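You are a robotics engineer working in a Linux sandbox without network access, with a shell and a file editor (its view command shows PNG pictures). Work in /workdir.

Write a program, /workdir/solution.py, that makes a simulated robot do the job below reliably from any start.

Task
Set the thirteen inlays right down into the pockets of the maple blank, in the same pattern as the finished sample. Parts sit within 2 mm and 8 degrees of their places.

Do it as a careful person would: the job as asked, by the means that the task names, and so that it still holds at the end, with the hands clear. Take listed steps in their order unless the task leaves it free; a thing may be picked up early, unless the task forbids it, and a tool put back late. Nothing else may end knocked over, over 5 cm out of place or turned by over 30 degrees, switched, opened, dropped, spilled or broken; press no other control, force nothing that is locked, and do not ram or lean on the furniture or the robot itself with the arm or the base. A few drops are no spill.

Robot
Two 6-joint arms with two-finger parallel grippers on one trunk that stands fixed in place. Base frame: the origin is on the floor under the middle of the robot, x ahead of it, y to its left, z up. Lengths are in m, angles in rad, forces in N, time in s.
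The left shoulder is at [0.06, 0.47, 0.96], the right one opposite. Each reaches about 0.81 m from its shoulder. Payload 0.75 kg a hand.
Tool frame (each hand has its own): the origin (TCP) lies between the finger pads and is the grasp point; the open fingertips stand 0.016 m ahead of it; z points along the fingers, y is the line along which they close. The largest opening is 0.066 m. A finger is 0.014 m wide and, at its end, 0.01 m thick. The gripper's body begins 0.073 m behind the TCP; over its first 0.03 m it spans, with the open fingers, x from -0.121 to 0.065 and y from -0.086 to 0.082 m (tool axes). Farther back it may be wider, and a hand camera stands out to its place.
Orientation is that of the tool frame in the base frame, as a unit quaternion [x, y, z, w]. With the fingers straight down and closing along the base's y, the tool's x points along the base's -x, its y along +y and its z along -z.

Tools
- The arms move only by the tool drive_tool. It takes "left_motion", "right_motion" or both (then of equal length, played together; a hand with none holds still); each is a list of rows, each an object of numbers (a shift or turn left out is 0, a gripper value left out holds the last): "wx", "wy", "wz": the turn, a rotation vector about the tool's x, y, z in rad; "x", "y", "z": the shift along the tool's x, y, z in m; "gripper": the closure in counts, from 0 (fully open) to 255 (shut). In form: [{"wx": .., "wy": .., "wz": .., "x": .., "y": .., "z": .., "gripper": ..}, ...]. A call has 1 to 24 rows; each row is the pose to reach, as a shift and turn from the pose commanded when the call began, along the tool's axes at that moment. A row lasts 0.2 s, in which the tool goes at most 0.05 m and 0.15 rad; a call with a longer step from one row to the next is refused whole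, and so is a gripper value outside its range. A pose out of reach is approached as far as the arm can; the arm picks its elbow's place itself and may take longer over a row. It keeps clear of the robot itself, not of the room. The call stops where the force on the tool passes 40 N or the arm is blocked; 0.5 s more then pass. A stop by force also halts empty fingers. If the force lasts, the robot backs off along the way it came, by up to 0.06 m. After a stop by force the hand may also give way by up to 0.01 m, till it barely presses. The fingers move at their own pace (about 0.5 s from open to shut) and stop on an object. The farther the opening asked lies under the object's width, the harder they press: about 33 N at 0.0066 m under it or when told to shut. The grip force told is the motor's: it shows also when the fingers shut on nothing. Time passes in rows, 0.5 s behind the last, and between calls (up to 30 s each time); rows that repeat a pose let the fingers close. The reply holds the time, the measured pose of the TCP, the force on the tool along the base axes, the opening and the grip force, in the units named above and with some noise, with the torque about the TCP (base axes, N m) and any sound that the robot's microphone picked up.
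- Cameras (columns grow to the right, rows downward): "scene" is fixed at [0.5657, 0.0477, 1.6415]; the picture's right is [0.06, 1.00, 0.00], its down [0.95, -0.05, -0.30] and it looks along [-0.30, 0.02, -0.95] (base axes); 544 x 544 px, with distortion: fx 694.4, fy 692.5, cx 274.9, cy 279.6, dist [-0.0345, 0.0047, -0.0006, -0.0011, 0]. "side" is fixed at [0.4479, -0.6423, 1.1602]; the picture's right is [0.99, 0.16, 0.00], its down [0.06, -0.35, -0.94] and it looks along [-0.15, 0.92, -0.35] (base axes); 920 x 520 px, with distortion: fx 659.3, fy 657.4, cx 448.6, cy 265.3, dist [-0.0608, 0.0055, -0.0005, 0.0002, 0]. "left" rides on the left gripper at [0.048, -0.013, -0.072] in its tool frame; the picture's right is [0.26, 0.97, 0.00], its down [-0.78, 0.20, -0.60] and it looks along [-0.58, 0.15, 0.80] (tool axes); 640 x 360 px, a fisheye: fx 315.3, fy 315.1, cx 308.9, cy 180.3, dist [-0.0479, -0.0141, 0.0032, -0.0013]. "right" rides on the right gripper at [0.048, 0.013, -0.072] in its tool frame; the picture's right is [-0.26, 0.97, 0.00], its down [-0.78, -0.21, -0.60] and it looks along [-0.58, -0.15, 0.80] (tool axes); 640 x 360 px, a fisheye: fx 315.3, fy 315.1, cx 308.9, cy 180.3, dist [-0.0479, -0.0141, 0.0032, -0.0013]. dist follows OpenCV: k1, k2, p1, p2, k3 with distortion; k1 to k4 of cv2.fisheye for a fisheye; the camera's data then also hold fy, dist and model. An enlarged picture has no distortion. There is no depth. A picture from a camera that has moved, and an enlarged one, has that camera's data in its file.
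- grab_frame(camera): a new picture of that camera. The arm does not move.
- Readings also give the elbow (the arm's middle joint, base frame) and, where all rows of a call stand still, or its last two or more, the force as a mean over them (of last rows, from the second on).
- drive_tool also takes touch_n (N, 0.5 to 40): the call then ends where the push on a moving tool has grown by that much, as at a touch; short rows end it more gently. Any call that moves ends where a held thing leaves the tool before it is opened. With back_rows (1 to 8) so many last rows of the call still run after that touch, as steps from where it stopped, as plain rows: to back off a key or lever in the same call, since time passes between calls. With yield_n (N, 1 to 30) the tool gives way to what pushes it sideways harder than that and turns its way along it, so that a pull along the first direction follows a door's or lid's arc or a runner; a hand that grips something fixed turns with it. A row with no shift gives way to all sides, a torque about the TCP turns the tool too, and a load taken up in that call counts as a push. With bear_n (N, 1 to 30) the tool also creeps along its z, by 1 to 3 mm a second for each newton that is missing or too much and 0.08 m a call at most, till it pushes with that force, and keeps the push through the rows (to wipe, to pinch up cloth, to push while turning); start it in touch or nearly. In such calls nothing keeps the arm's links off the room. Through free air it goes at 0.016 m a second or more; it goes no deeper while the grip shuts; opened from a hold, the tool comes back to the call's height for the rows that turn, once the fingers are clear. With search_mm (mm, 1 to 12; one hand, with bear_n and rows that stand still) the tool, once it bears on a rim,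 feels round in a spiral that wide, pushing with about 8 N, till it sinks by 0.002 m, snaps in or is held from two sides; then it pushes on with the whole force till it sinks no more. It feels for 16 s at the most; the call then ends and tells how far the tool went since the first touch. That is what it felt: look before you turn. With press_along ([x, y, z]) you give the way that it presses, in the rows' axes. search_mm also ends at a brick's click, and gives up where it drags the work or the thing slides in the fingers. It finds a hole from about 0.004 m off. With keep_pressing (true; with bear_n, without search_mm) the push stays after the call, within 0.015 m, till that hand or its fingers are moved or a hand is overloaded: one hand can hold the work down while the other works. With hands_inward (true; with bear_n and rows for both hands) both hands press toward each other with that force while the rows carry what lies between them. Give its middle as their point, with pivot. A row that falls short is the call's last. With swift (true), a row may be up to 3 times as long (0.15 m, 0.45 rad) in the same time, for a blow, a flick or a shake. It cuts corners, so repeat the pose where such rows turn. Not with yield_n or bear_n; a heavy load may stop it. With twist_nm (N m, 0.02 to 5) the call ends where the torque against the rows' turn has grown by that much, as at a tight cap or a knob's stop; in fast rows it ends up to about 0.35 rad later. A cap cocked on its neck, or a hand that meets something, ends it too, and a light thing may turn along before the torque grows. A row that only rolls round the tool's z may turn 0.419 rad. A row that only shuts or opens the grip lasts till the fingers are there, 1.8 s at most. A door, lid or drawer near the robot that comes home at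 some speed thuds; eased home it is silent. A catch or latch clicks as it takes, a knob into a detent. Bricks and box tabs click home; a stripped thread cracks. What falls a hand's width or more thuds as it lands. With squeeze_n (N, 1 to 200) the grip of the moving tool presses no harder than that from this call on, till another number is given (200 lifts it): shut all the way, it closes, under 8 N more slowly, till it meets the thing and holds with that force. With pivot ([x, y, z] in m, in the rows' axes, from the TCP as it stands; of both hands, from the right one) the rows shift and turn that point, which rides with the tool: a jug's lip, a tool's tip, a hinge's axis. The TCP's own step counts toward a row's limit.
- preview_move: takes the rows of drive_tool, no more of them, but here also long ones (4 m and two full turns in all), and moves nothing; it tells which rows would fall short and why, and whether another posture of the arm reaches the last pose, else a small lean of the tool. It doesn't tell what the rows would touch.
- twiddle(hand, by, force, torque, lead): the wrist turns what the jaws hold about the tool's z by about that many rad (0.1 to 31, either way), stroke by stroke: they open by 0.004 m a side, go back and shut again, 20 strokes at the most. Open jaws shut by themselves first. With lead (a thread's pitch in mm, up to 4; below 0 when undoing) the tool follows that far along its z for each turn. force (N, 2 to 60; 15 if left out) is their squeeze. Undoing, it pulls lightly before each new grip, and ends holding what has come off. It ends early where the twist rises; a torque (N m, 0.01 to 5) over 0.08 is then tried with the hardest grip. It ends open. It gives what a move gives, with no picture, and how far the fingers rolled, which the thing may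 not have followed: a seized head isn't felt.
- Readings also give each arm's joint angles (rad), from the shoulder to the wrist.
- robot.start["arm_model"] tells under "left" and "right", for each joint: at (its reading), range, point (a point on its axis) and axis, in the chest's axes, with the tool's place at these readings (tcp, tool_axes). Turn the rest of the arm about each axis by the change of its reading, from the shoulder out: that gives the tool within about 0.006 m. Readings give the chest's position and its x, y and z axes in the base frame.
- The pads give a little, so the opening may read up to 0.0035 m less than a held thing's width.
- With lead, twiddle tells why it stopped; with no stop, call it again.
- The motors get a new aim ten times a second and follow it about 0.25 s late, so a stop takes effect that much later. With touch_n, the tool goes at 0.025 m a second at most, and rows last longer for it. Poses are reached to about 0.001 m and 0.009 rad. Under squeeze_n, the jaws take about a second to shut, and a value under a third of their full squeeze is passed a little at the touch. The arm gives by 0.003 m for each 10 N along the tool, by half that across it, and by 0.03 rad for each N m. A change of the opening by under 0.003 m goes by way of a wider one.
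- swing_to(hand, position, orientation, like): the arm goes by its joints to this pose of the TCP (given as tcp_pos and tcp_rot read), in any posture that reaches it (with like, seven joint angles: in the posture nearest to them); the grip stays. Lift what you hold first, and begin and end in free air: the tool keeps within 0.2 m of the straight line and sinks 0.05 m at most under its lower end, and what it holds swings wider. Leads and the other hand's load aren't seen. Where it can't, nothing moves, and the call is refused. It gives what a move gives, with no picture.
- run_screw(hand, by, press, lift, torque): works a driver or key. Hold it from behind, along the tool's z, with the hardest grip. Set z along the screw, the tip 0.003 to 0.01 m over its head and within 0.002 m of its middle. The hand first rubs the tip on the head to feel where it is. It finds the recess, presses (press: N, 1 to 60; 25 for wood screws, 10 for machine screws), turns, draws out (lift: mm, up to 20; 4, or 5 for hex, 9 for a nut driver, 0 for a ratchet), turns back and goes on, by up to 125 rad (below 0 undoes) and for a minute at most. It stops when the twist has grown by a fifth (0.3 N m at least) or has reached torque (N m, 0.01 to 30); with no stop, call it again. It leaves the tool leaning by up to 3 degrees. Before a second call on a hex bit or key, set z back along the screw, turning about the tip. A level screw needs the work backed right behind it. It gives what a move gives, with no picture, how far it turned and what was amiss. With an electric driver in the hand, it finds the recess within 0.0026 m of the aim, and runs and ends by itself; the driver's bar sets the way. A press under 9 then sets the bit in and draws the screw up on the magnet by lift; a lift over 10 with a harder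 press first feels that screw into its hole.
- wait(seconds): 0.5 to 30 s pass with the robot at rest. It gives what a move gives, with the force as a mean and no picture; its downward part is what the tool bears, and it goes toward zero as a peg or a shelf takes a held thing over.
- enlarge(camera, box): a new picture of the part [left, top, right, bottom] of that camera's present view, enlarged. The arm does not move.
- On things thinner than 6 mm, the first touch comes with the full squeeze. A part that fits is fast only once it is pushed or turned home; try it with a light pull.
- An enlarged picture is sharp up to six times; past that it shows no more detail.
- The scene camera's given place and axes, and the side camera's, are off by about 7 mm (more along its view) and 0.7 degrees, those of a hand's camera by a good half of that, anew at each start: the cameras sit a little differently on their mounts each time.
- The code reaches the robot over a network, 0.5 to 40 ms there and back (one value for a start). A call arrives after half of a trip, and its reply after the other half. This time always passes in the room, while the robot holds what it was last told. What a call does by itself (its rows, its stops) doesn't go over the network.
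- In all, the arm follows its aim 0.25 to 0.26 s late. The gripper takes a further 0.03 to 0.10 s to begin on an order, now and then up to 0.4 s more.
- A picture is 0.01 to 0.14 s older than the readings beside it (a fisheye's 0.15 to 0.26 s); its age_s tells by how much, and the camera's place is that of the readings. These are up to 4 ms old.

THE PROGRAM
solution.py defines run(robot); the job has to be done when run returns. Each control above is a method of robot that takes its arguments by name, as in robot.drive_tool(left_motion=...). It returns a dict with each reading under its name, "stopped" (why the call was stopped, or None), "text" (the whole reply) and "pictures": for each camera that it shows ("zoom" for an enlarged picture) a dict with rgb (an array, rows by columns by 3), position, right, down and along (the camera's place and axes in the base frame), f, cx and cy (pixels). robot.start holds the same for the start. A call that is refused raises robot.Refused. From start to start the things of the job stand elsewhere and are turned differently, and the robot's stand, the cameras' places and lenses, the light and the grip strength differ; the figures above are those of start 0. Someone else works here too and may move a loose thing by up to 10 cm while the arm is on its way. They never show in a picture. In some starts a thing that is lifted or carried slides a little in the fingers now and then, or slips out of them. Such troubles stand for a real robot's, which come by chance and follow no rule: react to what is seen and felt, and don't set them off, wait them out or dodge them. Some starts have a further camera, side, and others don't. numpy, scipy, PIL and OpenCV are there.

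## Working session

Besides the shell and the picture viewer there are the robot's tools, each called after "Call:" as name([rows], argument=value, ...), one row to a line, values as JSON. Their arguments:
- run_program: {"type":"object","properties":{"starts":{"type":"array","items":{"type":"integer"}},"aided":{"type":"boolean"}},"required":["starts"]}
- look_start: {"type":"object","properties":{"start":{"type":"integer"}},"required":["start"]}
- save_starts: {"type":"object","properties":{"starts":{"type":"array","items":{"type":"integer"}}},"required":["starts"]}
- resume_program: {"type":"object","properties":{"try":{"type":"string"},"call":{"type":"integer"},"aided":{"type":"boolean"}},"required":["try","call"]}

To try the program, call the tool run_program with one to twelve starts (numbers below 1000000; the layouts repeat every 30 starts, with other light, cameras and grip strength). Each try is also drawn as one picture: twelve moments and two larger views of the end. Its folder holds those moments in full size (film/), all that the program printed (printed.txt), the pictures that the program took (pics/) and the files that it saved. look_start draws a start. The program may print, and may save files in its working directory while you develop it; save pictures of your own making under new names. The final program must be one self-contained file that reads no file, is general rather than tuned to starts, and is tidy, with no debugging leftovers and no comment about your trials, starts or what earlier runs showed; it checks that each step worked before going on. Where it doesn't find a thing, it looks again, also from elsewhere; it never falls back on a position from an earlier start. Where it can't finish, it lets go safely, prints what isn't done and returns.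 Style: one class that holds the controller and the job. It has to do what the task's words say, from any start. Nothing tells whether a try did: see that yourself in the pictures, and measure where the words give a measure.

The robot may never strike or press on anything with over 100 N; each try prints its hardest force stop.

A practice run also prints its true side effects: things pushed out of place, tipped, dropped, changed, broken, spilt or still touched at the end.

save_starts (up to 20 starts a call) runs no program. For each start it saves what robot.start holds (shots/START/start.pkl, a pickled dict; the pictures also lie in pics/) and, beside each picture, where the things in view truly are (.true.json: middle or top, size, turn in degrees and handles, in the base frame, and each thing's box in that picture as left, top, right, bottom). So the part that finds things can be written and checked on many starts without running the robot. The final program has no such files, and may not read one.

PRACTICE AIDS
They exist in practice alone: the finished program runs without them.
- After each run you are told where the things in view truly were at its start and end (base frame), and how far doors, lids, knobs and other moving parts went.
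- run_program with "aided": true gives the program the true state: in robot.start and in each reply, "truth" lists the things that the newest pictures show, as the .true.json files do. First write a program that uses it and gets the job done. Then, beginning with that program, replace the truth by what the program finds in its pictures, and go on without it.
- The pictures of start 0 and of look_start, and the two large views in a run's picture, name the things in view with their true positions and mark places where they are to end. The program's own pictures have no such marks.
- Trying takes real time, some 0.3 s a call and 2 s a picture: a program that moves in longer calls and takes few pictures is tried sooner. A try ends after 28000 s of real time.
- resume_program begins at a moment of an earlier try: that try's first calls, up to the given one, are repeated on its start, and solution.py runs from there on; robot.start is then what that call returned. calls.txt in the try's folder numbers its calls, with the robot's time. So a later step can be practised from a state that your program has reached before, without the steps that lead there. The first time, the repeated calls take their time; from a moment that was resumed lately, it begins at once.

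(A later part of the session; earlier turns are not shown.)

```bash
cd /workdir && cat src/a_geom.py src/b_things.py src/d_arm.py src/e_plan.py
```

```text
"""Sets thirteen inlays into the pockets of the maple blank, in the pattern of the sample.

Lengths are in metres and angles in radians; a pose is a 4 x 4 matrix. The hand frame is the tool
frame moved forward to the fingertips. The blank's frame lies in the middle of its top face, with y
along the row of pockets. An inlay's frame lies in its middle, with the axes it has when it is set.
"""
import itertools
from types import SimpleNamespace as Record

import cv2
import numpy as np
from scipy import ndimage
from scipy.spatial.transform import Rotation

cv2.setNumThreads(1)

MM = 0.001
DEG = np.pi / 180
UP = np.array([0.0, 0.0, 1.0])


# ---------------------------------------------------------------- poses

def unit(v):
    v = np.asarray(v, float)
    return v / np.maximum(np.linalg.norm(v, axis=-1, keepdims=True), 1e-12)


def pose(rotation=np.eye(3), place=(0, 0, 0)):
    out = np.eye(4)
    out[:3, :3], out[:3, 3] = rotation, place
    return out


def shift(*place):
    return pose(place=np.hstack(place))


def turn(vector):
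    return pose(cv2.Rodrigues(np.asarray(vector, float))[0])


def about(axis, angle):
    return turn(np.eye(3)['xyz'.index(axis)] * angle)


def inverse(a):
    return pose(a[:3, :3].T, -a[:3, :3].T @ a[:3, 3])


def carry(a, points):
    return np.asarray(points) @ a[:3, :3].T + a[:3, 3]


def twist(a):
    """The shift and the rotation vector of a pose, as six numbers."""
    return np.r_[a[:3, 3], Rotation.from_matrix(a[:3, :3]).as_rotvec()]


def untwist(six):
    return shift(six[:3]) @ turn(six[3:])


def gap(a, b):
    """Shift and turn, along the base axes, that take pose a to pose b."""
    return np.r_[b[:3, 3] - a[:3, 3], Rotation.from_matrix(b[:3, :3] @ a[:3, :3].T).as_rotvec()]


def moved(a, six):
    """Pose a, shifted and turned about its own origin along the base axes."""
    return pose(turn(six[3:])[:3, :3] @ a[:3, :3], a[:3, 3] + six[:3])


def scatter(shift_sd, turn_sd):
    """The variance of a pose that is known this well."""
    return np.diag(np.r_[np.ones(3) * shift_sd, np.ones(3) * turn_sd] ** 2)


def spread(shift_sd, turn_sd):
    """The information on a pose that is known this well."""
    return np.linalg.inv(scatter(shift_sd, turn_sd))


# ---------------------------------------------------------------- solids

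def ring(radius, count=36):
    angles = np.arange(count) * 2 * np.pi / count
    return radius * np.c_[np.cos(angles), np.sin(angles)]


def side_normals(outline):
    along = unit(np.roll(outline, -1, 0) - outline)
    return np.c_[along[:, 1], -along[:, 0]]


def grown(outline, by):
    """A convex, counter-clockwise outline with each side moved outward."""
    after = side_normals(outline)
    before = np.roll(after, 1, 0)
    return outline + by * (before + after) / (1 + (before * after).sum(1))[:, None]


def beads(a, b, step):
    count = max(1, int(np.linalg.norm(b - a) / step))
    return a + (b - a) * ((np.arange(count) + 0.5) / count)[:, None]


def frustum(low, high, radius=0.0, step=0.7 * MM):
    """A convex solid between two matching polygons, its edges rounded, with points along its edges."""
    count, corners = len(low), np.vstack([low, high])
    after = np.roll(np.arange(count), -1)
    anchors = np.vstack([low, low[:1], high[:1]])
    normals = unit(np.vstack([np.cross(low[after] - low, high - low),
                              np.cross(low[1] - low[0], low[2] - low[1]),
                              np.cross(high[1] - high[0], high[2] - high[1])]))
    normals *= np.sign(((anchors - corners.mean(0)) * normals).sum(1))[:, None]
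    rows = []
    for i, k in enumerate(after):
        for a, b, faces in ((low[i], low[k], (i, count)), (high[i], high[k], (i, count + 1)),
                            (low[k], high[k], (i, k))):
            rows += [np.r_[point, unit(b - a), normals[faces[0]], normals[faces[1]]] for point in beads(a, b, step)]
    points, tangents, first, second = np.split(np.array(rows), 4, axis=1)
    return Record(corners=corners, normals=normals, levels=(anchors * normals).sum(1) + radius, radius=radius,
                  points=points, tangents=tangents, first=first, second=second)


def prism(outline, bottom, top, radius=0.0, step=0.7 * MM):
    core = grown(outline, -radius)
    ones = np.ones(len(core))
    return frustum(np.c_[core, ones * (bottom + radius)], np.c_[core, ones * (top - radius)], radius, step)


def rectangle(half_x, half_y):
    return np.array([[half_x, -half_y], [half_x, half_y], [-half_x, half_y], [-half_x, -half_y]])


def clearance(solid, at, points):
    """How far each point lies outside the solid (below zero: inside)."""
    return (carry(inverse(at), points) @ solid.normals.T - solid.levels).max(-1)


def hidden(points, eye, bodies, margin=0.0):
    """Which points one of the bodies, pairs of a solid and its pose, hides from the eye."""
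    out = np.zeros(len(points), bool)
    for solid, at in bodies:
        back = inverse(at)
        start = carry(back, eye) @ solid.normals.T - solid.levels - margin
        rate = carry(back, points) @ solid.normals.T - solid.levels - margin - start
        crossing = -start / np.where(np.abs(rate) < 1e-12, 1e-12, rate)
        enters = np.where(rate < 0, crossing, 0).max(1)
        leaves = np.where(rate >= 0, crossing, 1).min(1)
        out |= np.maximum(enters, 0) < np.minimum(leaves, 1)
    return out


def visible_edges(solid, eye, creases=True):
    """The edges that an eye, given in the solid's frame, sees: its outline and, less sharply, its creases."""
    view = unit(eye - solid.points)
    first, second = (solid.first * view).sum(1), (solid.second * view).sum(1)
    rim = first * second < 0
    sharp = (solid.first * solid.second).sum(1) < 0.9
    keep = rim | (creases & sharp & (first > 0.1) & (second > 0.1))
    middle = unit(solid.first + solid.second)
    across = unit(np.cross(solid.tangents, view))
    across *= np.sign((across * middle).sum(1))[:, None]
    outward = np.where(rim[:, None], across, middle)
    return Record(points=(solid.points + outward * solid.radius)[keep], tangents=solid.tangents[keep],
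                  outward=across[keep], brighter=np.zeros(keep.sum()), rim=rim[keep],
                  blur=np.where(rim, 0.05 * MM, 0.3 * MM)[keep])


def some(edges, keep):
    return Record(**{name: value[keep] for name, value in vars(edges).items()})


def placed(edges, at):
    turned = {name: getattr(edges, name) @ at[:3, :3].T for name in ('tangents', 'outward')}
    return Record(**{**vars(edges), **turned, 'points': carry(at, edges.points)})


def joined(parts):
    return Record(**{name: np.concatenate([getattr(part, name) for part in parts]) for name in vars(parts[0])})


def flat_edges(outline, brighter, blur, step=0.7 * MM):
    """The edges of an outline in the plane z = 0; brighter is 1 where the outside is the brighter side."""
    rows = [np.r_[point, 0, unit(b - a), 0, normal, 0]
            for a, b, normal in zip(outline, np.roll(outline, -1, 0), side_normals(outline))
            for point in beads(a, b, step)]
    points, tangents, outward = np.split(np.array(rows), 3, axis=1)
    ones = np.ones(len(points))
    return Record(points=points, tangents=tangents, outward=outward, brighter=ones * brighter, rim=ones > 0,
                  blur=ones * blur)


# ---------------------------------------------------------------- the things of the job

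TABLE, BOARD_HEIGHT, BLANK_HEIGHT, SAMPLE_HEIGHT = 0.740, 0.747, 0.788, 0.808
THICKNESS = 13 * MM
OUTLINES = {
    'dot': ring(6 * MM),
    'bar': rectangle(11 * MM, 4 * MM),
    'diamond': np.array([[9, 0], [0, 14], [-9, 0], [0, -14]]) * MM,
    'lozenge': np.array([[11, -7], [11, 7], [0, 16], [-11, 7], [-11, -7], [0, -16]]) * MM,
    'arrow': np.array([[7, -13], [7, 3], [0, 13], [-7, 3], [-7, -13]]) * MM,
}
SOLIDS = {shape: prism(outline, -THICKNESS / 2, THICKNESS / 2, 0.4 * MM) if shape == 'dot' else
          prism(grown(outline, -0.1 * MM), -THICKNESS / 2, THICKNESS / 2, 0.85 * MM) for shape, outline in OUTLINES.items()}
HALF_ROW = [('dot', 29), ('bar', 46), ('diamond', 71), ('bar', 96), ('dot', 113), ('arrow', 139)]
POCKETS = ([(shape, shift(0, -y * MM, 0) @ about('z', np.pi)) for shape, y in HALF_ROW[::-1]]
           + [('lozenge', pose())] + [(shape, shift(0, y * MM, 0)) for shape, y in HALF_ROW])
POCKET_PLAY = 0.3 * MM
POCKET_DEPTH = 5 * MM
BLANK_TOP = rectangle(19 * MM, 165 * MM)
POCKET_EDGES = [placed(flat_edges(grown(OUTLINES[shape], POCKET_PLAY), 1, 0.03 * MM), at) for shape, at in POCKETS]
BLANK_EDGES = flat_edges(BLANK_TOP, 0, 0.1 * MM, 2 * MM)
BASE_EDGES = placed(flat_edges(rectangle(26.3 * MM, 186 * MM), 0, 0.4 * MM, 2 * MM), shift(0, 0, -38 * MM))
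BLANK_EDGES.rim[:], BASE_EDGES.rim[:] = False, False
BLANK_BODY = prism(rectangle(19 * MM, 186 * MM), -38 * MM, 0, step=1.0)
SEATS = [at @ shift(0, 0, THICKNESS / 2 - POCKET_DEPTH) for _, at in POCKETS]
SAMPLE_BODY = prism(rectangle(24 * MM, 170 * MM), TABLE - SAMPLE_HEIGHT, 0, step=1.0)
BOARD_OUTLINE = rectangle(41 * MM, 180 * MM)


# ---------------------------------------------------------------- the arms

SIDES = ('left', 'right')
SHOULDERS = {'left': np.array([0.06, 0.47, 0.96]), 'right': np.array([0.06, -0.47, 0.96])}
JOINT_SIGNS = {'left': np.array([-1, 1, 1, -1, 1, -1]), 'right': np.ones(6)}
UPPER_ARM, FOREARM, HAND = np.array([0.06, 0, 0.3]), 0.3, np.array([0, 0, 0.216])
TCP = shift(0, 0, -0.016)
LINKS = [('z', np.zeros(3)), ('y', UPPER_ARM), ('y', UP * FOREARM), ('z', np.zeros(3)), ('y', np.zeros(3)),
         ('z', HAND)]
SAG = np.array([0, 22, -8, 0, 15, 0]) / 1000            # where the joints rest, relative to their command
STICTION = np.array([4.2, 12, 7, 2.2, 2.5, 5.2]) / 1000  # how far they trail it while they move
WIDEST = 66 * MM


def chain(side, joints):
    """The hand's pose, and the shift and turn of the hand for a radian of each joint."""
    at, axes, points = shift(SHOULDERS[side]), [], []
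    for (axis, link), angle in zip(LINKS, joints):
        axes.append(at[:3, 'xyz'.index(axis)])
        points.append(at[:3, 3])
        at = at @ about(axis, angle) @ shift(link)
    return at, np.c_[np.cross(axes, at[:3, 3] - np.array(points)), axes].T


def hand_at(side, joints):
    return chain(side, joints)[0]


def joints_for(side, hands):
    """The joint angles, elbow up, for hand poses; an elbow angle near 0.2 means that the pose is out of reach."""
    wrist = hands[..., :3, 3] - hands[..., :3, :3] @ HAND - SHOULDERS[side]
    upper, kink = np.linalg.norm(UPPER_ARM), np.arctan2(UPPER_ARM[0], UPPER_ARM[2])
    bend = np.arccos(np.clip(((wrist ** 2).sum(-1) - upper ** 2 - FOREARM ** 2) / (2 * upper * FOREARM), -1, 1))
    waist = np.arctan2(wrist[..., 1], wrist[..., 0])
    shoulder = (np.arctan2(np.hypot(wrist[..., 0], wrist[..., 1]), wrist[..., 2]) - kink
                - np.arctan2(FOREARM * np.sin(bend), upper + FOREARM * np.cos(bend)))
    elbow = bend + kink
    forearm = Rotation.from_euler('ZY', np.stack([waist, shoulder + elbow], -1)).as_matrix()
    rest = np.swapaxes(forearm, -1, -2) @ hands[..., :3, :3]
    return np.stack([waist, shoulder, elbow, np.arctan2(rest[..., 1, 2], rest[..., 0, 2]),
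                     np.arccos(np.clip(rest[..., 2, 2], -1, 1)), np.arctan2(rest[..., 2, 1], -rest[..., 2, 0])], -1)


def strain(joints):
    """How near postures come to the joints' limits or to a straight elbow or wrist; infinite if too near."""
    hard = np.array([[-1.9, -1.2, 0.48, -2.8, 0.3, -2.85], [1.9, 1.19, 2.8, 2.8, 2.05, 2.85]])
    soft = np.array([[-1.6, -0.9, 0.92, -2.2, 0.55, -2.3], [1.6, 1.05, 2.5, 2.2, 1.8, 2.3]])
    shares = np.maximum((joints[..., None, :] - soft) / (hard - soft), 0).max(-2)
    return np.where(shares.max(-1) < 1, 1.2 * (shares ** 2).sum(-1), np.inf)


def joints_to(side, joints, place):
    """The posture with the same wrist angles that brings the fingertips nearest to a place, above all in height."""
    joints = np.array(joints)
    for _ in range(8):
        at, rates = chain(side, joints)
        miss = place - at[:3, 3]
        step = np.linalg.solve(rates[:3, :3].T @ rates[:3, :3] + 1e-3 * np.eye(3), rates[:3, :3].T @ miss)
        joints[:3] += np.clip(step, -0.3, 0.3)
        joints[2] = max(joints[2], 0.45)
        if np.abs(miss).max() < 0.3 * MM:
            break
    at, rates = chain(side, joints)
    joints[1] += (place[2] - at[2, 3]) / rates[2, 1]
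    return joints


def outward(side, at):
    """The level direction from the shoulder to a pose."""
    return unit((at[:3, 3] - SHOULDERS[side]) * [1, 1, 0])


def between(a, b, share):
    return moved(a, gap(a, b) * share)


def leaning(place, heading, lean):
    """A hand pose whose fingers point down and lean toward the heading, with the camera on the side behind."""
    return shift(place) @ about('z', heading) @ about('y', np.pi - lean)


def taper(sign, *ends):
    """A part of a finger, between two sections: each gives its span in x and in y, and its z, in millimetres."""
    return frustum(*(np.array([[x1, y0, z], [x1, y1, z], [x0, y1, z], [x0, y0, z]]) * [MM, sign * MM, MM]
                     for x0, x1, y0, y1, z in ends), step=1.0)


# The fingers as they look; their pads, which are what touches things, are blunter.
FINGER_SECTIONS = [((-1.2, 8.8, 0, 1.65, 0), (-18.1, 18.5, 4.3, 23.9, -50)),
                   ((-18, 19, 3.8, 80, -50), (-34, 25, 5, 80, -70))]
FINGERS = [(sign, taper(sign, *ends)) for sign in (-1, 1) for ends in FINGER_SECTIONS]
FINGER_RIM = np.array([[14.6, 15.0, -30], [8.8, 1.65, 0], [8.8, 0, 0], [-1.2, 0, 0], [-16.4, 3.9, -45]]) * MM
PAD_HALF_WIDTH, PAD_THICKNESS = 7 * MM, 10 * MM
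CAMERA_MOUNTS = {'left': untwist([0.0484, -0.0127, -0.088, -0.5438, -0.4184, 1.2642]),
                 'right': untwist([0.0484, 0.0127, -0.088, -0.4483, -0.5823, 1.7592])}


def fingers(hand, opening):
    return [(solid, hand @ shift(0, sign * opening / 2, 0)) for sign, solid in FINGERS]


def finger_edges(opening):
    """The outline of the open fingertips, as the hand's camera sees it."""
    rows = []
    for sign in (-1, 1):
        rim = (FINGER_RIM + [0, opening / 2, 0]) * [1, sign, 1]
        for a, b, outward in zip(rim, rim[1:], ([1, 0, 0], [1, 0, 0], [0, -sign, 0], [0, -sign, 0])):
            rows += [np.r_[point, unit(b - a), outward] for point in beads(a, b, 0.4 * MM)]
    points, tangents, outward = np.split(np.array(rows), 3, axis=1)
    ones = np.ones(len(points))
    return Record(points=points, tangents=tangents, outward=outward, brighter=ones, rim=ones > 0, blur=ones * 0.05 * MM)
# ---------------------------------------------------------------- room for the hand

MAP_CORNER, MAP_SIZE, MAP_MARGINS = np.array([0.0, -0.7]), (1000, 1400), (1, 3, 6)
BODY_BOXES = [((-30, 38), (-88, 88), (-135, -87)), ((-123, -26), (-28, 28), (-175, -100)),
              ((34, 67), (-28, 28), (-125, -80)), ((-42, 44), (-42, 42), (-260, -135))]
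BODY_POINTS = np.array([(x, y, z) for xs, ys, zs in BODY_BOXES for z in zs
                        for x in np.linspace(*xs, 6) for y in np.linspace(*ys, 2 + (ys[1] - ys[0]) // 14)]) * MM
PAD_POINTS = np.array([(across * PAD_HALF_WIDTH, out * PAD_THICKNESS, -back * MM) for back in (0, 3, 6, 10, 14)
                       for across in (-1, -0.5, 0, 0.5, 1) for out in (0, 0.5, 1) if not back or abs(across) == 1])
SHANK_POINTS = np.array([(3.8 + across * min(5 + 0.34 * back, 28), out, -back) for back in (18, 24, 32, 42, 54, 70, 87)
                         for across in (-1, -0.5, 0, 0.5, 1) for out in (0, min(2 + 0.45 * back, 30))]) * MM


def on_both_fingers(points, opening):
    points = points + [0, opening / 2, 0]
    return np.vstack([points, points * [1, -1, 1]])


def hand_points(opening):
    return np.vstack([BODY_POINTS, on_both_fingers(np.vstack([PAD_POINTS, SHANK_POINTS]), opening)])


def height_maps(things):
    """Maps of how high things, each given by its corners, stand on the table: one for each margin round them."""
    maps = np.full((len(MAP_MARGINS), *MAP_SIZE), TABLE, np.float32)
    for corners in sorted(things, key=lambda corners: corners[:, 2].max()):
        hull = cv2.convexHull(np.round((corners[:, :2] - MAP_CORNER) / MM)[:, ::-1].astype(np.int32))
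        for heights, margin in zip(maps, MAP_MARGINS):
            cv2.fillConvexPoly(heights, hull, corners[:, 2].max())
            cv2.polylines(heights, [hull], True, corners[:, 2].max(), 2 * margin - 1)
    return maps


def intrusion(maps, hands, points):
    """How deep, at most, the points of a hand lie in each map, for each of the hand's poses."""
    places = points @ np.swapaxes(hands[:, :3, :3], 1, 2) + hands[:, None, :3, 3]
    cells = np.clip(np.round((places[..., :2] - MAP_CORNER) / MM).astype(int), 0, np.array(MAP_SIZE) - 1)
    return (maps[:, cells[..., 0], cells[..., 1]] - places[..., 2]).max(-1)


def crowding(maps, hands, width, opening):
    """A cost for how closely the hand, open or shut on that width, comes to things; infinite if it strikes them."""
    points = np.vstack([hand_points(opening), on_both_fingers(PAD_POINTS, width)])
    tight, near, wide = np.maximum(intrusion(maps, hands, points), 0) / MM
    return np.where(tight < 2.5, 1.5 * tight + 0.3 * np.minimum(near, 4) + 0.1 * np.minimum(wide, 4), np.inf)


def box(outline, at, top):
    return np.c_[carry(at, np.c_[outline, np.zeros(len(outline))])[:, :2], np.full(len(outline), top)]


# ---------------------------------------------------------------- grasps

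# The ways to pinch each shape from the side: the hand's heading in degrees, and a cost for pinching corners.
PINCHES = {'dot': [(0, 0)],
           'bar': [(0, 0), (90, 0.3)],
           'diamond': [(57.3, 0), (-57.3, 0), (0, 4), (90, 3)],
           'lozenge': [(90, 0), (39.3, 0.2), (-39.3, 0.2), (0, 4)],
           'arrow': [(90, 0), (-90, 0), (0, 1.2), (180, 1.2)]}
SPINS = {shape: np.array([about('z', 2 * np.pi * k / count) for k in range(count)])
         for shape, count in (('dot', 24), ('bar', 2), ('diamond', 2), ('lozenge', 2), ('arrow', 1))}
SYMMETRIES = {shape: np.concatenate([spins, spins @ about('y', np.pi)]) for shape, spins in SPINS.items()}
TOPPLING = {shape: np.arctan2((outline * side_normals(outline)).sum(1).min(), THICKNESS / 2)
            for shape, outline in OUTLINES.items()}


def grasps_for(shape):
    """Poses of the hand in the inlay's frame, each with the width that it grips and a cost.

    The first kind leaves the part free that goes into the pocket. The second keeps the pads off the floor both
    when the inlay lies on its side and when it stands. The third holds it by its top and bottom.
    """
    rows, middle = [], shift(0, -3 * MM * (shape == 'arrow'), 0)
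    for heading, cost in PINCHES[shape]:
        frame = (middle if abs(heading) == 90 else pose()) @ about('z', heading * DEG)
        along, across = ((OUTLINES[shape] - frame[:2, 3]) @ frame[:2, :2]).T
        width = np.ptp(across).round(4)
        for lean in np.arange(-90, 91, 6) * DEG:
            way, rise, run = np.sign(lean), PAD_HALF_WIDTH * abs(np.sin(lean)), PAD_HALF_WIDTH * np.cos(lean)
            if abs(lean) < 62 * DEG:
                rows.append((frame @ leaning([way * rise, 0, rise + 0.3 * MM], 0, lean), width, cost))
            if abs(lean) > 28 * DEG:
                tip = [way * min(1 * MM, (way * along).max() - 1.3 * MM - run), 0, max(-1 * MM, rise - 5.2 * MM)]
                rows += [(frame @ leaning(tip, 0, lean) @ shift(0, 0, -back), width, cost + extra)
                         for back, extra in ((0, 0.1), (1.5 * MM, 0.5))]
    rows += [(middle @ about('z', way) @ about('x', np.pi / 2), THICKNESS, 0.5)
             for way in np.arange(1 if shape == 'dot' else 24) * 15 * DEG]
    return Record(**dict(zip(('hands', 'widths', 'costs'), map(np.array, zip(*rows)))))


GRASPS = {shape: grasps_for(shape) for shape in OUTLINES}


def lowest(shape, poses):
    """The height of an inlay's lowest point."""
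    solid = SOLIDS[shape]
    return (poses[..., 2, :3] @ solid.corners.T).min(-1) + poses[..., 2, 3] - solid.radius


def laid(shape, at, floor):
    """An inlay's pose, raised or lowered so that it touches a floor of this height."""
    return shift(0, 0, floor - lowest(shape, at)) @ at


def foot(at):
    """The middle of the lower face of an inlay that stands about upright."""
    return at[:3, 3] - THICKNESS / 2 * np.sign(at[2, 2]) * at[:3, 2]


def slant(hands):
    """The angle between the fingers and straight down."""
    return np.arccos(np.clip(-hands[..., 2, 2], -1, 1))


def tipped(shape, poses, axes, angle):
    """An inlay's poses, each turned about its axis, with the lowest point kept at its height."""
    out = poses.copy()
    out[..., :3, :3] = Rotation.from_rotvec(axes * angle).as_matrix() @ poses[..., :3, :3]
    out[..., 2, 3] += lowest(shape, poses) - lowest(shape, out)
    return out


def backed_off(hand, distance):
    """A hand pose moved back along the way by which the fingers come over a thing: upward, along their pads."""
    return shift(distance * unit(UP - hand[:3, 1] * hand[2, 1])) @ hand


def unlike(shape, a, b):
    """The angle between two attitudes of an inlay, its symmetries aside."""
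    traces = np.trace((inverse(a) @ b @ SYMMETRIES[shape])[:, :3, :3], axis1=1, axis2=2)
    return np.arccos(np.clip((traces.max() - 1) / 2, -1, 1))


def apart(one, other):
    return np.linalg.norm(one.pose[:3, 3] - other.pose[:3, 3])


def kind_of(inlay):
    return inlay.colour, inlay.shape


def name(inlay):
    return ' '.join(kind_of(inlay))


def alike(one, other):
    return kind_of(one) == kind_of(other) and apart(one, other) < 12 * MM
```

```bash
cd /workdir && cat exp/hook.py exp/devhead.py
```

```text
RES=open('res.txt','w')
class Enough(BaseException): pass
def hooks_for(shape):
    outline=OUTLINES[shape]
    if shape=='dot': return [Record(turn=np.r_[-u[1],u[0],0]/(6*MM),pull=np.r_[u,0]*1.2) for u in ring(1,12)]
    out=[]
    for c,a,b,pull in zip(outline,np.roll(outline,1,0),np.roll(outline,-1,0),grown(outline,1.0)-outline):
        g=np.linalg.solve([a-c,b-c],[1,1]); out.append(Record(turn=np.r_[g[1],-g[0],0],pull=np.r_[pull,0]))
    return out
HOOKS={s:hooks_for(s) for s in OUTLINES}
def insert(s,arm,pocket,end):
    held=arm.held; shape=held.shape; rng=np.random.default_rng(pocket+int(1e6*s.state[24])%10000)
    s.travel(arm, shift(0, 0, POCKET_DEPTH + 14 * MM) @ end @ inverse(held.at))
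    s.sight_pocket(arm, pocket, 5 * MM)
    for trial in range(12):
        if G.calls>760: raise Enough()
        way=s.best_delivery(arm,s.seat_goals(pocket))
        if way.cost>12 or np.linalg.norm(gap(held.first,held.at)[3:])>14*DEG: raise Mishap(f'the {name(held)} sits badly in the fingers')
        if np.linalg.norm(gap(s.hand(arm)@held.at,way.end)[3:])>0.5: s.travel(arm,shift(0,0,POCKET_DEPTH+14*MM)@way.end@inverse(held.at))
        spin=inverse(way.goal.at)@way.end; w_end=twist(inverse(s.seat(pocket))@way.goal.at)[3:]
        def hand(w,offset,z):
            at=s.seat(pocket)@shift(offset-5*MM*UP)@turn(w)@shift(5*MM*UP)@spin
            return laid(shape,at,BLANK_HEIGHT-POCKET_DEPTH+z)@inverse(held.at)
        out=outward(arm.side,s.seat(pocket))@s.seat(pocket)[:3,:3]
        H=rng.choice([0,1.0,1.5,2.0],p=[.16,.26,.32,.26])*MM; d0=rng.choice([1.2,2.2])*MM; pull=rng.choice([1.2,2.5])*MM; bias=rng.choice([0,1.5])*MM
        amp=rng.choice([0,2.5])*DEG; over=rng.choice([1.2,3])*MM; maps=s.room(); hook=None; extra=0; fast=rng.integers(2)
        if H:
            base=s.rate(maps,arm,hand(w_end,np.zeros(3),1*MM)[None],np.array([held.width]),0)[0]; options=[]
            for h in HOOKS[shape]:
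                w=unit(h.turn)*min(np.linalg.norm(h.turn)*H,16*DEG); down=unit(np.cross(w,UP))
                c=s.rate(maps,arm,np.array([hand(w,0*h.pull,5*MM-H),hand((1+.2*fast)*w,-d0*h.pull,5*MM-H),hand((1.3+.2*fast)*w,-d0*h.pull,11*MM)]),np.full(3,held.width),0).max()-base
                if c<2.5: options.append((c*0.5+0.6*(down@out+unit(h.pull)@out)+rng.normal()*0.7,c,w,h,down))
            if options: _,extra,w,hook,down=min(options,key=lambda o:o[0])
            else: H=0
        if H:
            zc=5*MM-0.8*H-over
            share=np.array([1.3,1.3,1.25,1.2,1.15,1.1,1.05,1,.97,.94,.91,.88,.85,.75,.62,.5,.37,.25,.12,0,0,0,0])
            if fast: share=np.r_[1.5,np.linspace(1.5,1.2,7),np.linspace(1.1,0,12),0,0,0]
            a=np.r_[np.full(8,-d0),np.linspace(-d0,pull,6)[1:],np.full(6,pull),pull*np.array([.7,.3,0,0])]
            z=np.r_[np.array([12,12,10,8,6.5,5])*MM,(5*MM+zc)/2,np.full(6,zc),np.linspace(zc,-2*MM,8)[1:],np.full(3,-2*MM)]
            b=bias*np.r_[np.zeros(6),.5,np.ones(12),.7,.3,0,0]
            def hands(): return [hand(k*w+max(0,1-k)*w_end,x*hook.pull-y*out,h) for k,x,y,h in zip(share,a,b,z)]
            tw=np.r_[np.zeros(7),np.ones(13),.5,0,0]; angles=(np.degrees(np.arccos(-down@out)),np.degrees(np.arccos(-unit(hook.pull)@out)),np.degrees(np.linalg.norm(w)))
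        else:
            amp=3*DEG; d0=pull=over=0; bias=bias*0.55; angles=(0,0,0)
            z=np.r_[14,14,12,10,8,6.5,5.2,4.5,4,3.6,3.2,2.9,2.6,2.3,2,1.7,1.4,1,0,-1,-2,-2,-2]*MM
            def hands(): return [hand(w_end,-bias*out*(k<20),h) for k,h in enumerate(z)]
            tw=np.r_[np.zeros(6),np.ones(12),.7,.5,.3,0,0]
        for _ in range(3):
            top=hands()[0]
            s.follow(arm,s.line(arm,backed_off(top,3*MM))[:-1]+s.run_up(arm,top))
            s.sight_pocket(arm,pocket,4*MM)
            if np.linalg.norm(gap(hands()[0],s.hand(arm))[:3])<3.5*MM: break
        path=np.array([s.posture(arm,h) for h in hands()])
        lead=path[7]-path[1]; lack=np.maximum(0.010-np.abs(lead),0)*np.sign(lead)*[1,0,1,0,0,0]
        path-=np.r_[1,1,.7,.4,.15,np.zeros(18)][:,None]*lack
        path[:,5]+=amp*tw*np.where(np.arange(23)%4<2,1,-1)
        was=held.at; blank=s.blank; n0=G.calls
        s.follow(arm,path,free=False); F=np.array(G.reply[arm.side+'_ft_force']); n1=G.calls-n0
        s.doubt_blank(1*MM,0.3*DEG); kin=s.off_seat(arm,pocket)
        off=s.sight_pocket(arm,pocket,4*MM,clear=False); o=outward(arm.side,s.seat(pocket)); R=np.array([o,np.cross(UP,o),UP])
        drag=np.linalg.norm((s.blank@POCKETS[pocket][1]-blank@POCKETS[pocket][1])[:2,3]); good=off[2]<2.5*MM and np.linalg.norm(off[:2])<1.8*MM
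        last=good and trial>=3
        if not last:
            s.withdraw(arm,15*MM); s.sight_pocket(arm,pocket,4*MM)
        print(G.calls,shape,pocket,arm.side,'%.0f'%(slant(s.hand(arm))/DEG),'%.0f'%(held.width/MM),*('%.1f'%v for v in (H/MM,d0/MM,pull/MM,bias/MM,over/MM,amp/DEG,*angles,extra,np.linalg.norm(w_end)/DEG,*(R@off/MM),kin[2]/MM,drag/MM,-1 if last else np.linalg.norm(gap(was,held.at)[3:])/DEG,*(R@F))),n1,fast,file=RES,flush=True)
        if last: return s.let_go(arm)
    raise Mishap(f'the {name(held)} does not go into its pocket')
J.insert=insert
_advance=J.advance
def advance(s):
    if G.calls>740: raise Enough()
    return _advance(s)
J.advance=advance
_run=run
def run(robot):
    try: _run(robot)
    except Enough: G.job.leave()
# ======================================================================= development hooks
import pickle, time, functools, traceback, os
np.set_printoptions(precision=4,suppress=True,linewidth=200)
def show(six): return '[%s |%s]'%(' '.join('%.1f'%x for x in six[:3]*1000),' '.join('%.1f'%x for x in six[3:]/DEG))
def mm(v): return '(%s)'%' '.join('%.1f'%x for x in np.asarray(v)*1000)
CALLS=open('calls.pkl','wb'); LOG=open('log.txt','w'); G=Record(n=0,clock=0,calls=0,job=None,pic=None,reply=None)
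def say(*a): print('%4d %5.0f'%(G.calls,G.clock),*a,file=LOG,flush=True)
def overlay(p,f,good=(0,255,0)):
    if not hasattr(p,'im') or not hasattr(f,'edges'): return
    for q,h in zip(project(p,carry(f.at,f.edges.points)),f.hits):
        if np.abs(q).max()<5000: cv2.circle(p.im,tuple(np.round(q*16).astype(int)),12,good if h>0.4 else (255,0,255),-1,cv2.LINE_AA,4)
    cv2.imwrite('v%03d.jpg'%p.n,p.im)
def keep(p,**more):
    G.n+=1; p.n=G.n; G.pic=p; j=G.job
    pickle.dump(dict(rgb=cv2.imencode('.png',p.rgb)[1],f=p.f,centre=p.centre,at=p.at,blank=j.blank,board=j.board,bench=j.bench,sample=j.sample,done=set(j.done),call=G.calls,**more),open('k%03d.pkl'%p.n,'wb'))
    p.im=np.clip(255*(p.rgb[:,:,::-1]/255.)**0.7,0,255).astype(np.uint8); cv2.imwrite('v%03d.jpg'%p.n,p.im)
def tilt_of(T): return np.degrees(np.arccos(min(1,abs(T[2,2]))))
def told(x): return '%s %s %s t%.0f y%.0f s%.2f'%(x.colour,x.shape,mm(x.pose[:3,3]),tilt_of(x.pose),np.degrees(np.arctan2(x.pose[1,0],x.pose[0,0])),x.support)
class Spy:
    def __init__(s,robot): s.r=robot; s.start=robot.start; s.Refused=robot.Refused
    def __getattr__(s,name):
        def call(**k):
            r=getattr(s.r,name)(**k); G.calls+=1; G.clock=r.get('clock',G.clock); G.reply=r
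            for side,arm in G.job.arms.items() if G.job else ():
                if side+'_joint angles' in r and (side+'_motion' in k or k.get('camera')==side or k.get('hand')==side):
                    import sys; fr=sys._getframe(1); names=[]
                    while fr and len(names)<4:
                        if fr.f_code.co_name not in ('new','send','follow','<genexpr>'): names.append(fr.f_code.co_name)
                        fr=fr.f_back
                    q=np.array(r[side+'_joint angles'])[[0,1,3,4,5,6]]*JOINT_SIGNS[side]
                    pickle.dump(dict(n=G.calls,t=G.clock,name=name,who=names,side=side,q=q,F=r[side+'_ft_force'],T=r[side+'_ft_torque'],o=r[side+'_opening'],rows=k.get(side+'_motion'),cmd0=arm.command,hand=moved(hand_at(side,q+G.job.state[arm.zeros]),G.job.state[arm.flex]),stopped=r.get('stopped')),CALLS); CALLS.flush()
            if r.get('stopped') or 'search_mm' in k:
                say('  !',name,r.get('stopped'),[l for l in r['text'].split('\n') if not l.startswith(('left','right','chest','clock','stopped'))])
            elif name=='drive_tool':
                x=[l for l in r['text'].split('\n') if l.strip() and not l.startswith(('left','right','chest','clock','stopped'))]
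                if x: say('  ~',x)
            return r
        return call
def after(owner,name):
    def deco(hook):
        old=owner[name] if isinstance(owner,dict) else getattr(owner,name)
        def new(*a,**k):
            out=old(*a,**k); hook(out,*a,**k); return out
        owner.__setitem__(name,new) if isinstance(owner,dict) else setattr(owner,name,new)
    return deco
J=InlaySetter
@after(J,'look')
def _(p,s,arm,target,width): keep(p,arm={k:v for k,v in vars(arm).items() if k!='lens'})
@after(J,'overview')
def _(p,s): keep(p,arm={}); say('overview pic',p.n)
@after(globals(),'fit_pose')
def _(f,p,*a,**k): G.fit=f; G.fits=getattr(G,'fits',[])[-4:]+[f]
@after(globals(),'refit_inlay')
def _(f,p,inlay,guess,*a,**k): f.guess=guess; G.refits=getattr(G,'refits',[])[-20:]+[f]
@after(J,'find_own_fingertips')
def _(ok,s,arm): overlay(G.pic,G.fit); say('fingertips',arm.side,ok,'%.2f'%G.fit.support,show(gap(CAMERA_MOUNTS[arm.side],arm.mount)))
@after(J,'learn')
def _(o,s,arm,spot,surprise,information): G.surprise=surprise
@after(J,'fit_blank')
def _(ok,s,arm,p,pocket,*a,**k): G.fit=G.fit if len(G.fits)<5 else max(G.fits,key=lambda f:f.evidence); overlay(p,G.fit,(255,255,0)); say('   blank pic',p.n,pocket,ok,'s%.2f n%d'%(G.fit.support,G.fit.count),show(G.surprise) if ok else '')
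_fb=J.fit_blank
def fit_blank(*a,**k): G.fits=[]; return _fb(*a,**k)
J.fit_blank=fit_blank
@after(J,'calibrate')
def _(o,s,arm): say('calibrated',arm.side,s.state[arm.zeros]/DEG,'blank',s.state[24:])
@after(J,'read_sample')
def _(o,s,p): say('sample',p.n,''.join((c or '?')[0] for c in s.colours),None if s.sample is None else twist(s.sample)[[0,1,5]])
@after(J,'note_inlays')
def _(found,s,p,*a):
    for f in found: overlay(p,f); say('   found pic',p.n,told(f))
@after(J,'plan')
def _(p,s,inlay,pocket):
    say('plan',pocket,told(inlay),'cost %.1f'%p.cost,*((p.arm.side,'w%.0f'%(p.width*1e3),'slant %.0f>%.0f'%(slant(p.hand)/DEG,slant(p.end@p.grasp)/DEG),'roll %.0f'%np.degrees(np.arcsin(p.hand[2,1])),'seat' if p.goal.pocket is not None else 'rest %s t%.0f'%(mm(p.end[:3,3]),tilt_of(p.end))) if np.isfinite(p.cost) else ()))
_track=J.track
def track(s,arm,inlay,reach):
    try: _track(s,arm,inlay,reach)
    finally: f=G.refits[-1]; overlay(G.pic,f); say('   track pic',G.pic.n,'s%.2f c%.2f n%d'%(f.support,f.coloured,f.count),show(gap(f.guess,f.pose)),'z %.1f'%(f.pose[2,3]*1e3))
J.track=track
@after(J,'set_fingers')
def _(o,s,arm,opening,**k): say('   fingers %.1f -> %.1f'%(opening*1e3,arm.opening*1e3),'hand',mm(s.hand(arm)[:3,3]))
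_held=J.refit_held
def refit_held(s,arm,p):
    before=arm.held.at; G.refits=[]; ok=_held(s,arm,p); H=s.hand(arm)@arm.held.at
    f=min(G.refits,key=lambda f:np.abs(f.pose-H).max()); overlay(p,f)
    say('   held pic',p.n,ok,'s%.2f c%.2f n%d'%(f.support,f.coloured,f.count),'first' if f is G.refits[0] else 'SLID(%.2f)'%G.refits[0].support,show(gap(before,arm.held.at)),'o%.1f'%(arm.opening*1e3)); return ok
J.refit_held=refit_held
@after(J,'sight_pocket')
def _(off,s,arm,pocket,reach,clear=True): say('  off',mm(off),'tilt %.1f'%tilt_of(s.hand(arm)@arm.held.at),'q',arm.joints.round(2))
@after(J,'judge')
def _(ok,s,p,pocket): f=G.refits[-1]; overlay(p,f); say('  '+['HOME','PROUD','OUT'][ok],pocket,'pic',p.n,'s%.2f c%.2f n%d'%(f.support,f.coloured,f.count),show(gap(f.guess,f.pose)))
@after(J,'press_home')
def _(arm,s,pocket): say('  PRESSED',pocket,arm.side,'sl%.0f'%(slant(s.hand(arm))/DEG))
@after(J,'order_pockets')
def _(o,s): say('order',s.earlier)
@after(J,'assume_blank')
def _(o,s,at): say('assume blank',twist(at)[[0,1,5]])
@after(J,'survey')
def _(o,s,p): say('survey',len(s.loose),'lacking',s.lacking())
@after(J,'search')
def _(o,s): say('SEARCHED',len(s.loose),'lacking',s.lacking())
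def note(s,trouble): say('MISHAP',trouble); print('M%d'%G.calls,trouble)
J.note=note
def run(robot):
    G.job=J(Spy(robot)); t0=time.process_time()
    try: G.job.run()
    except Exception: say(traceback.format_exc()); raise
    say('END cpu %.0f'%(time.process_time()-t0))
```

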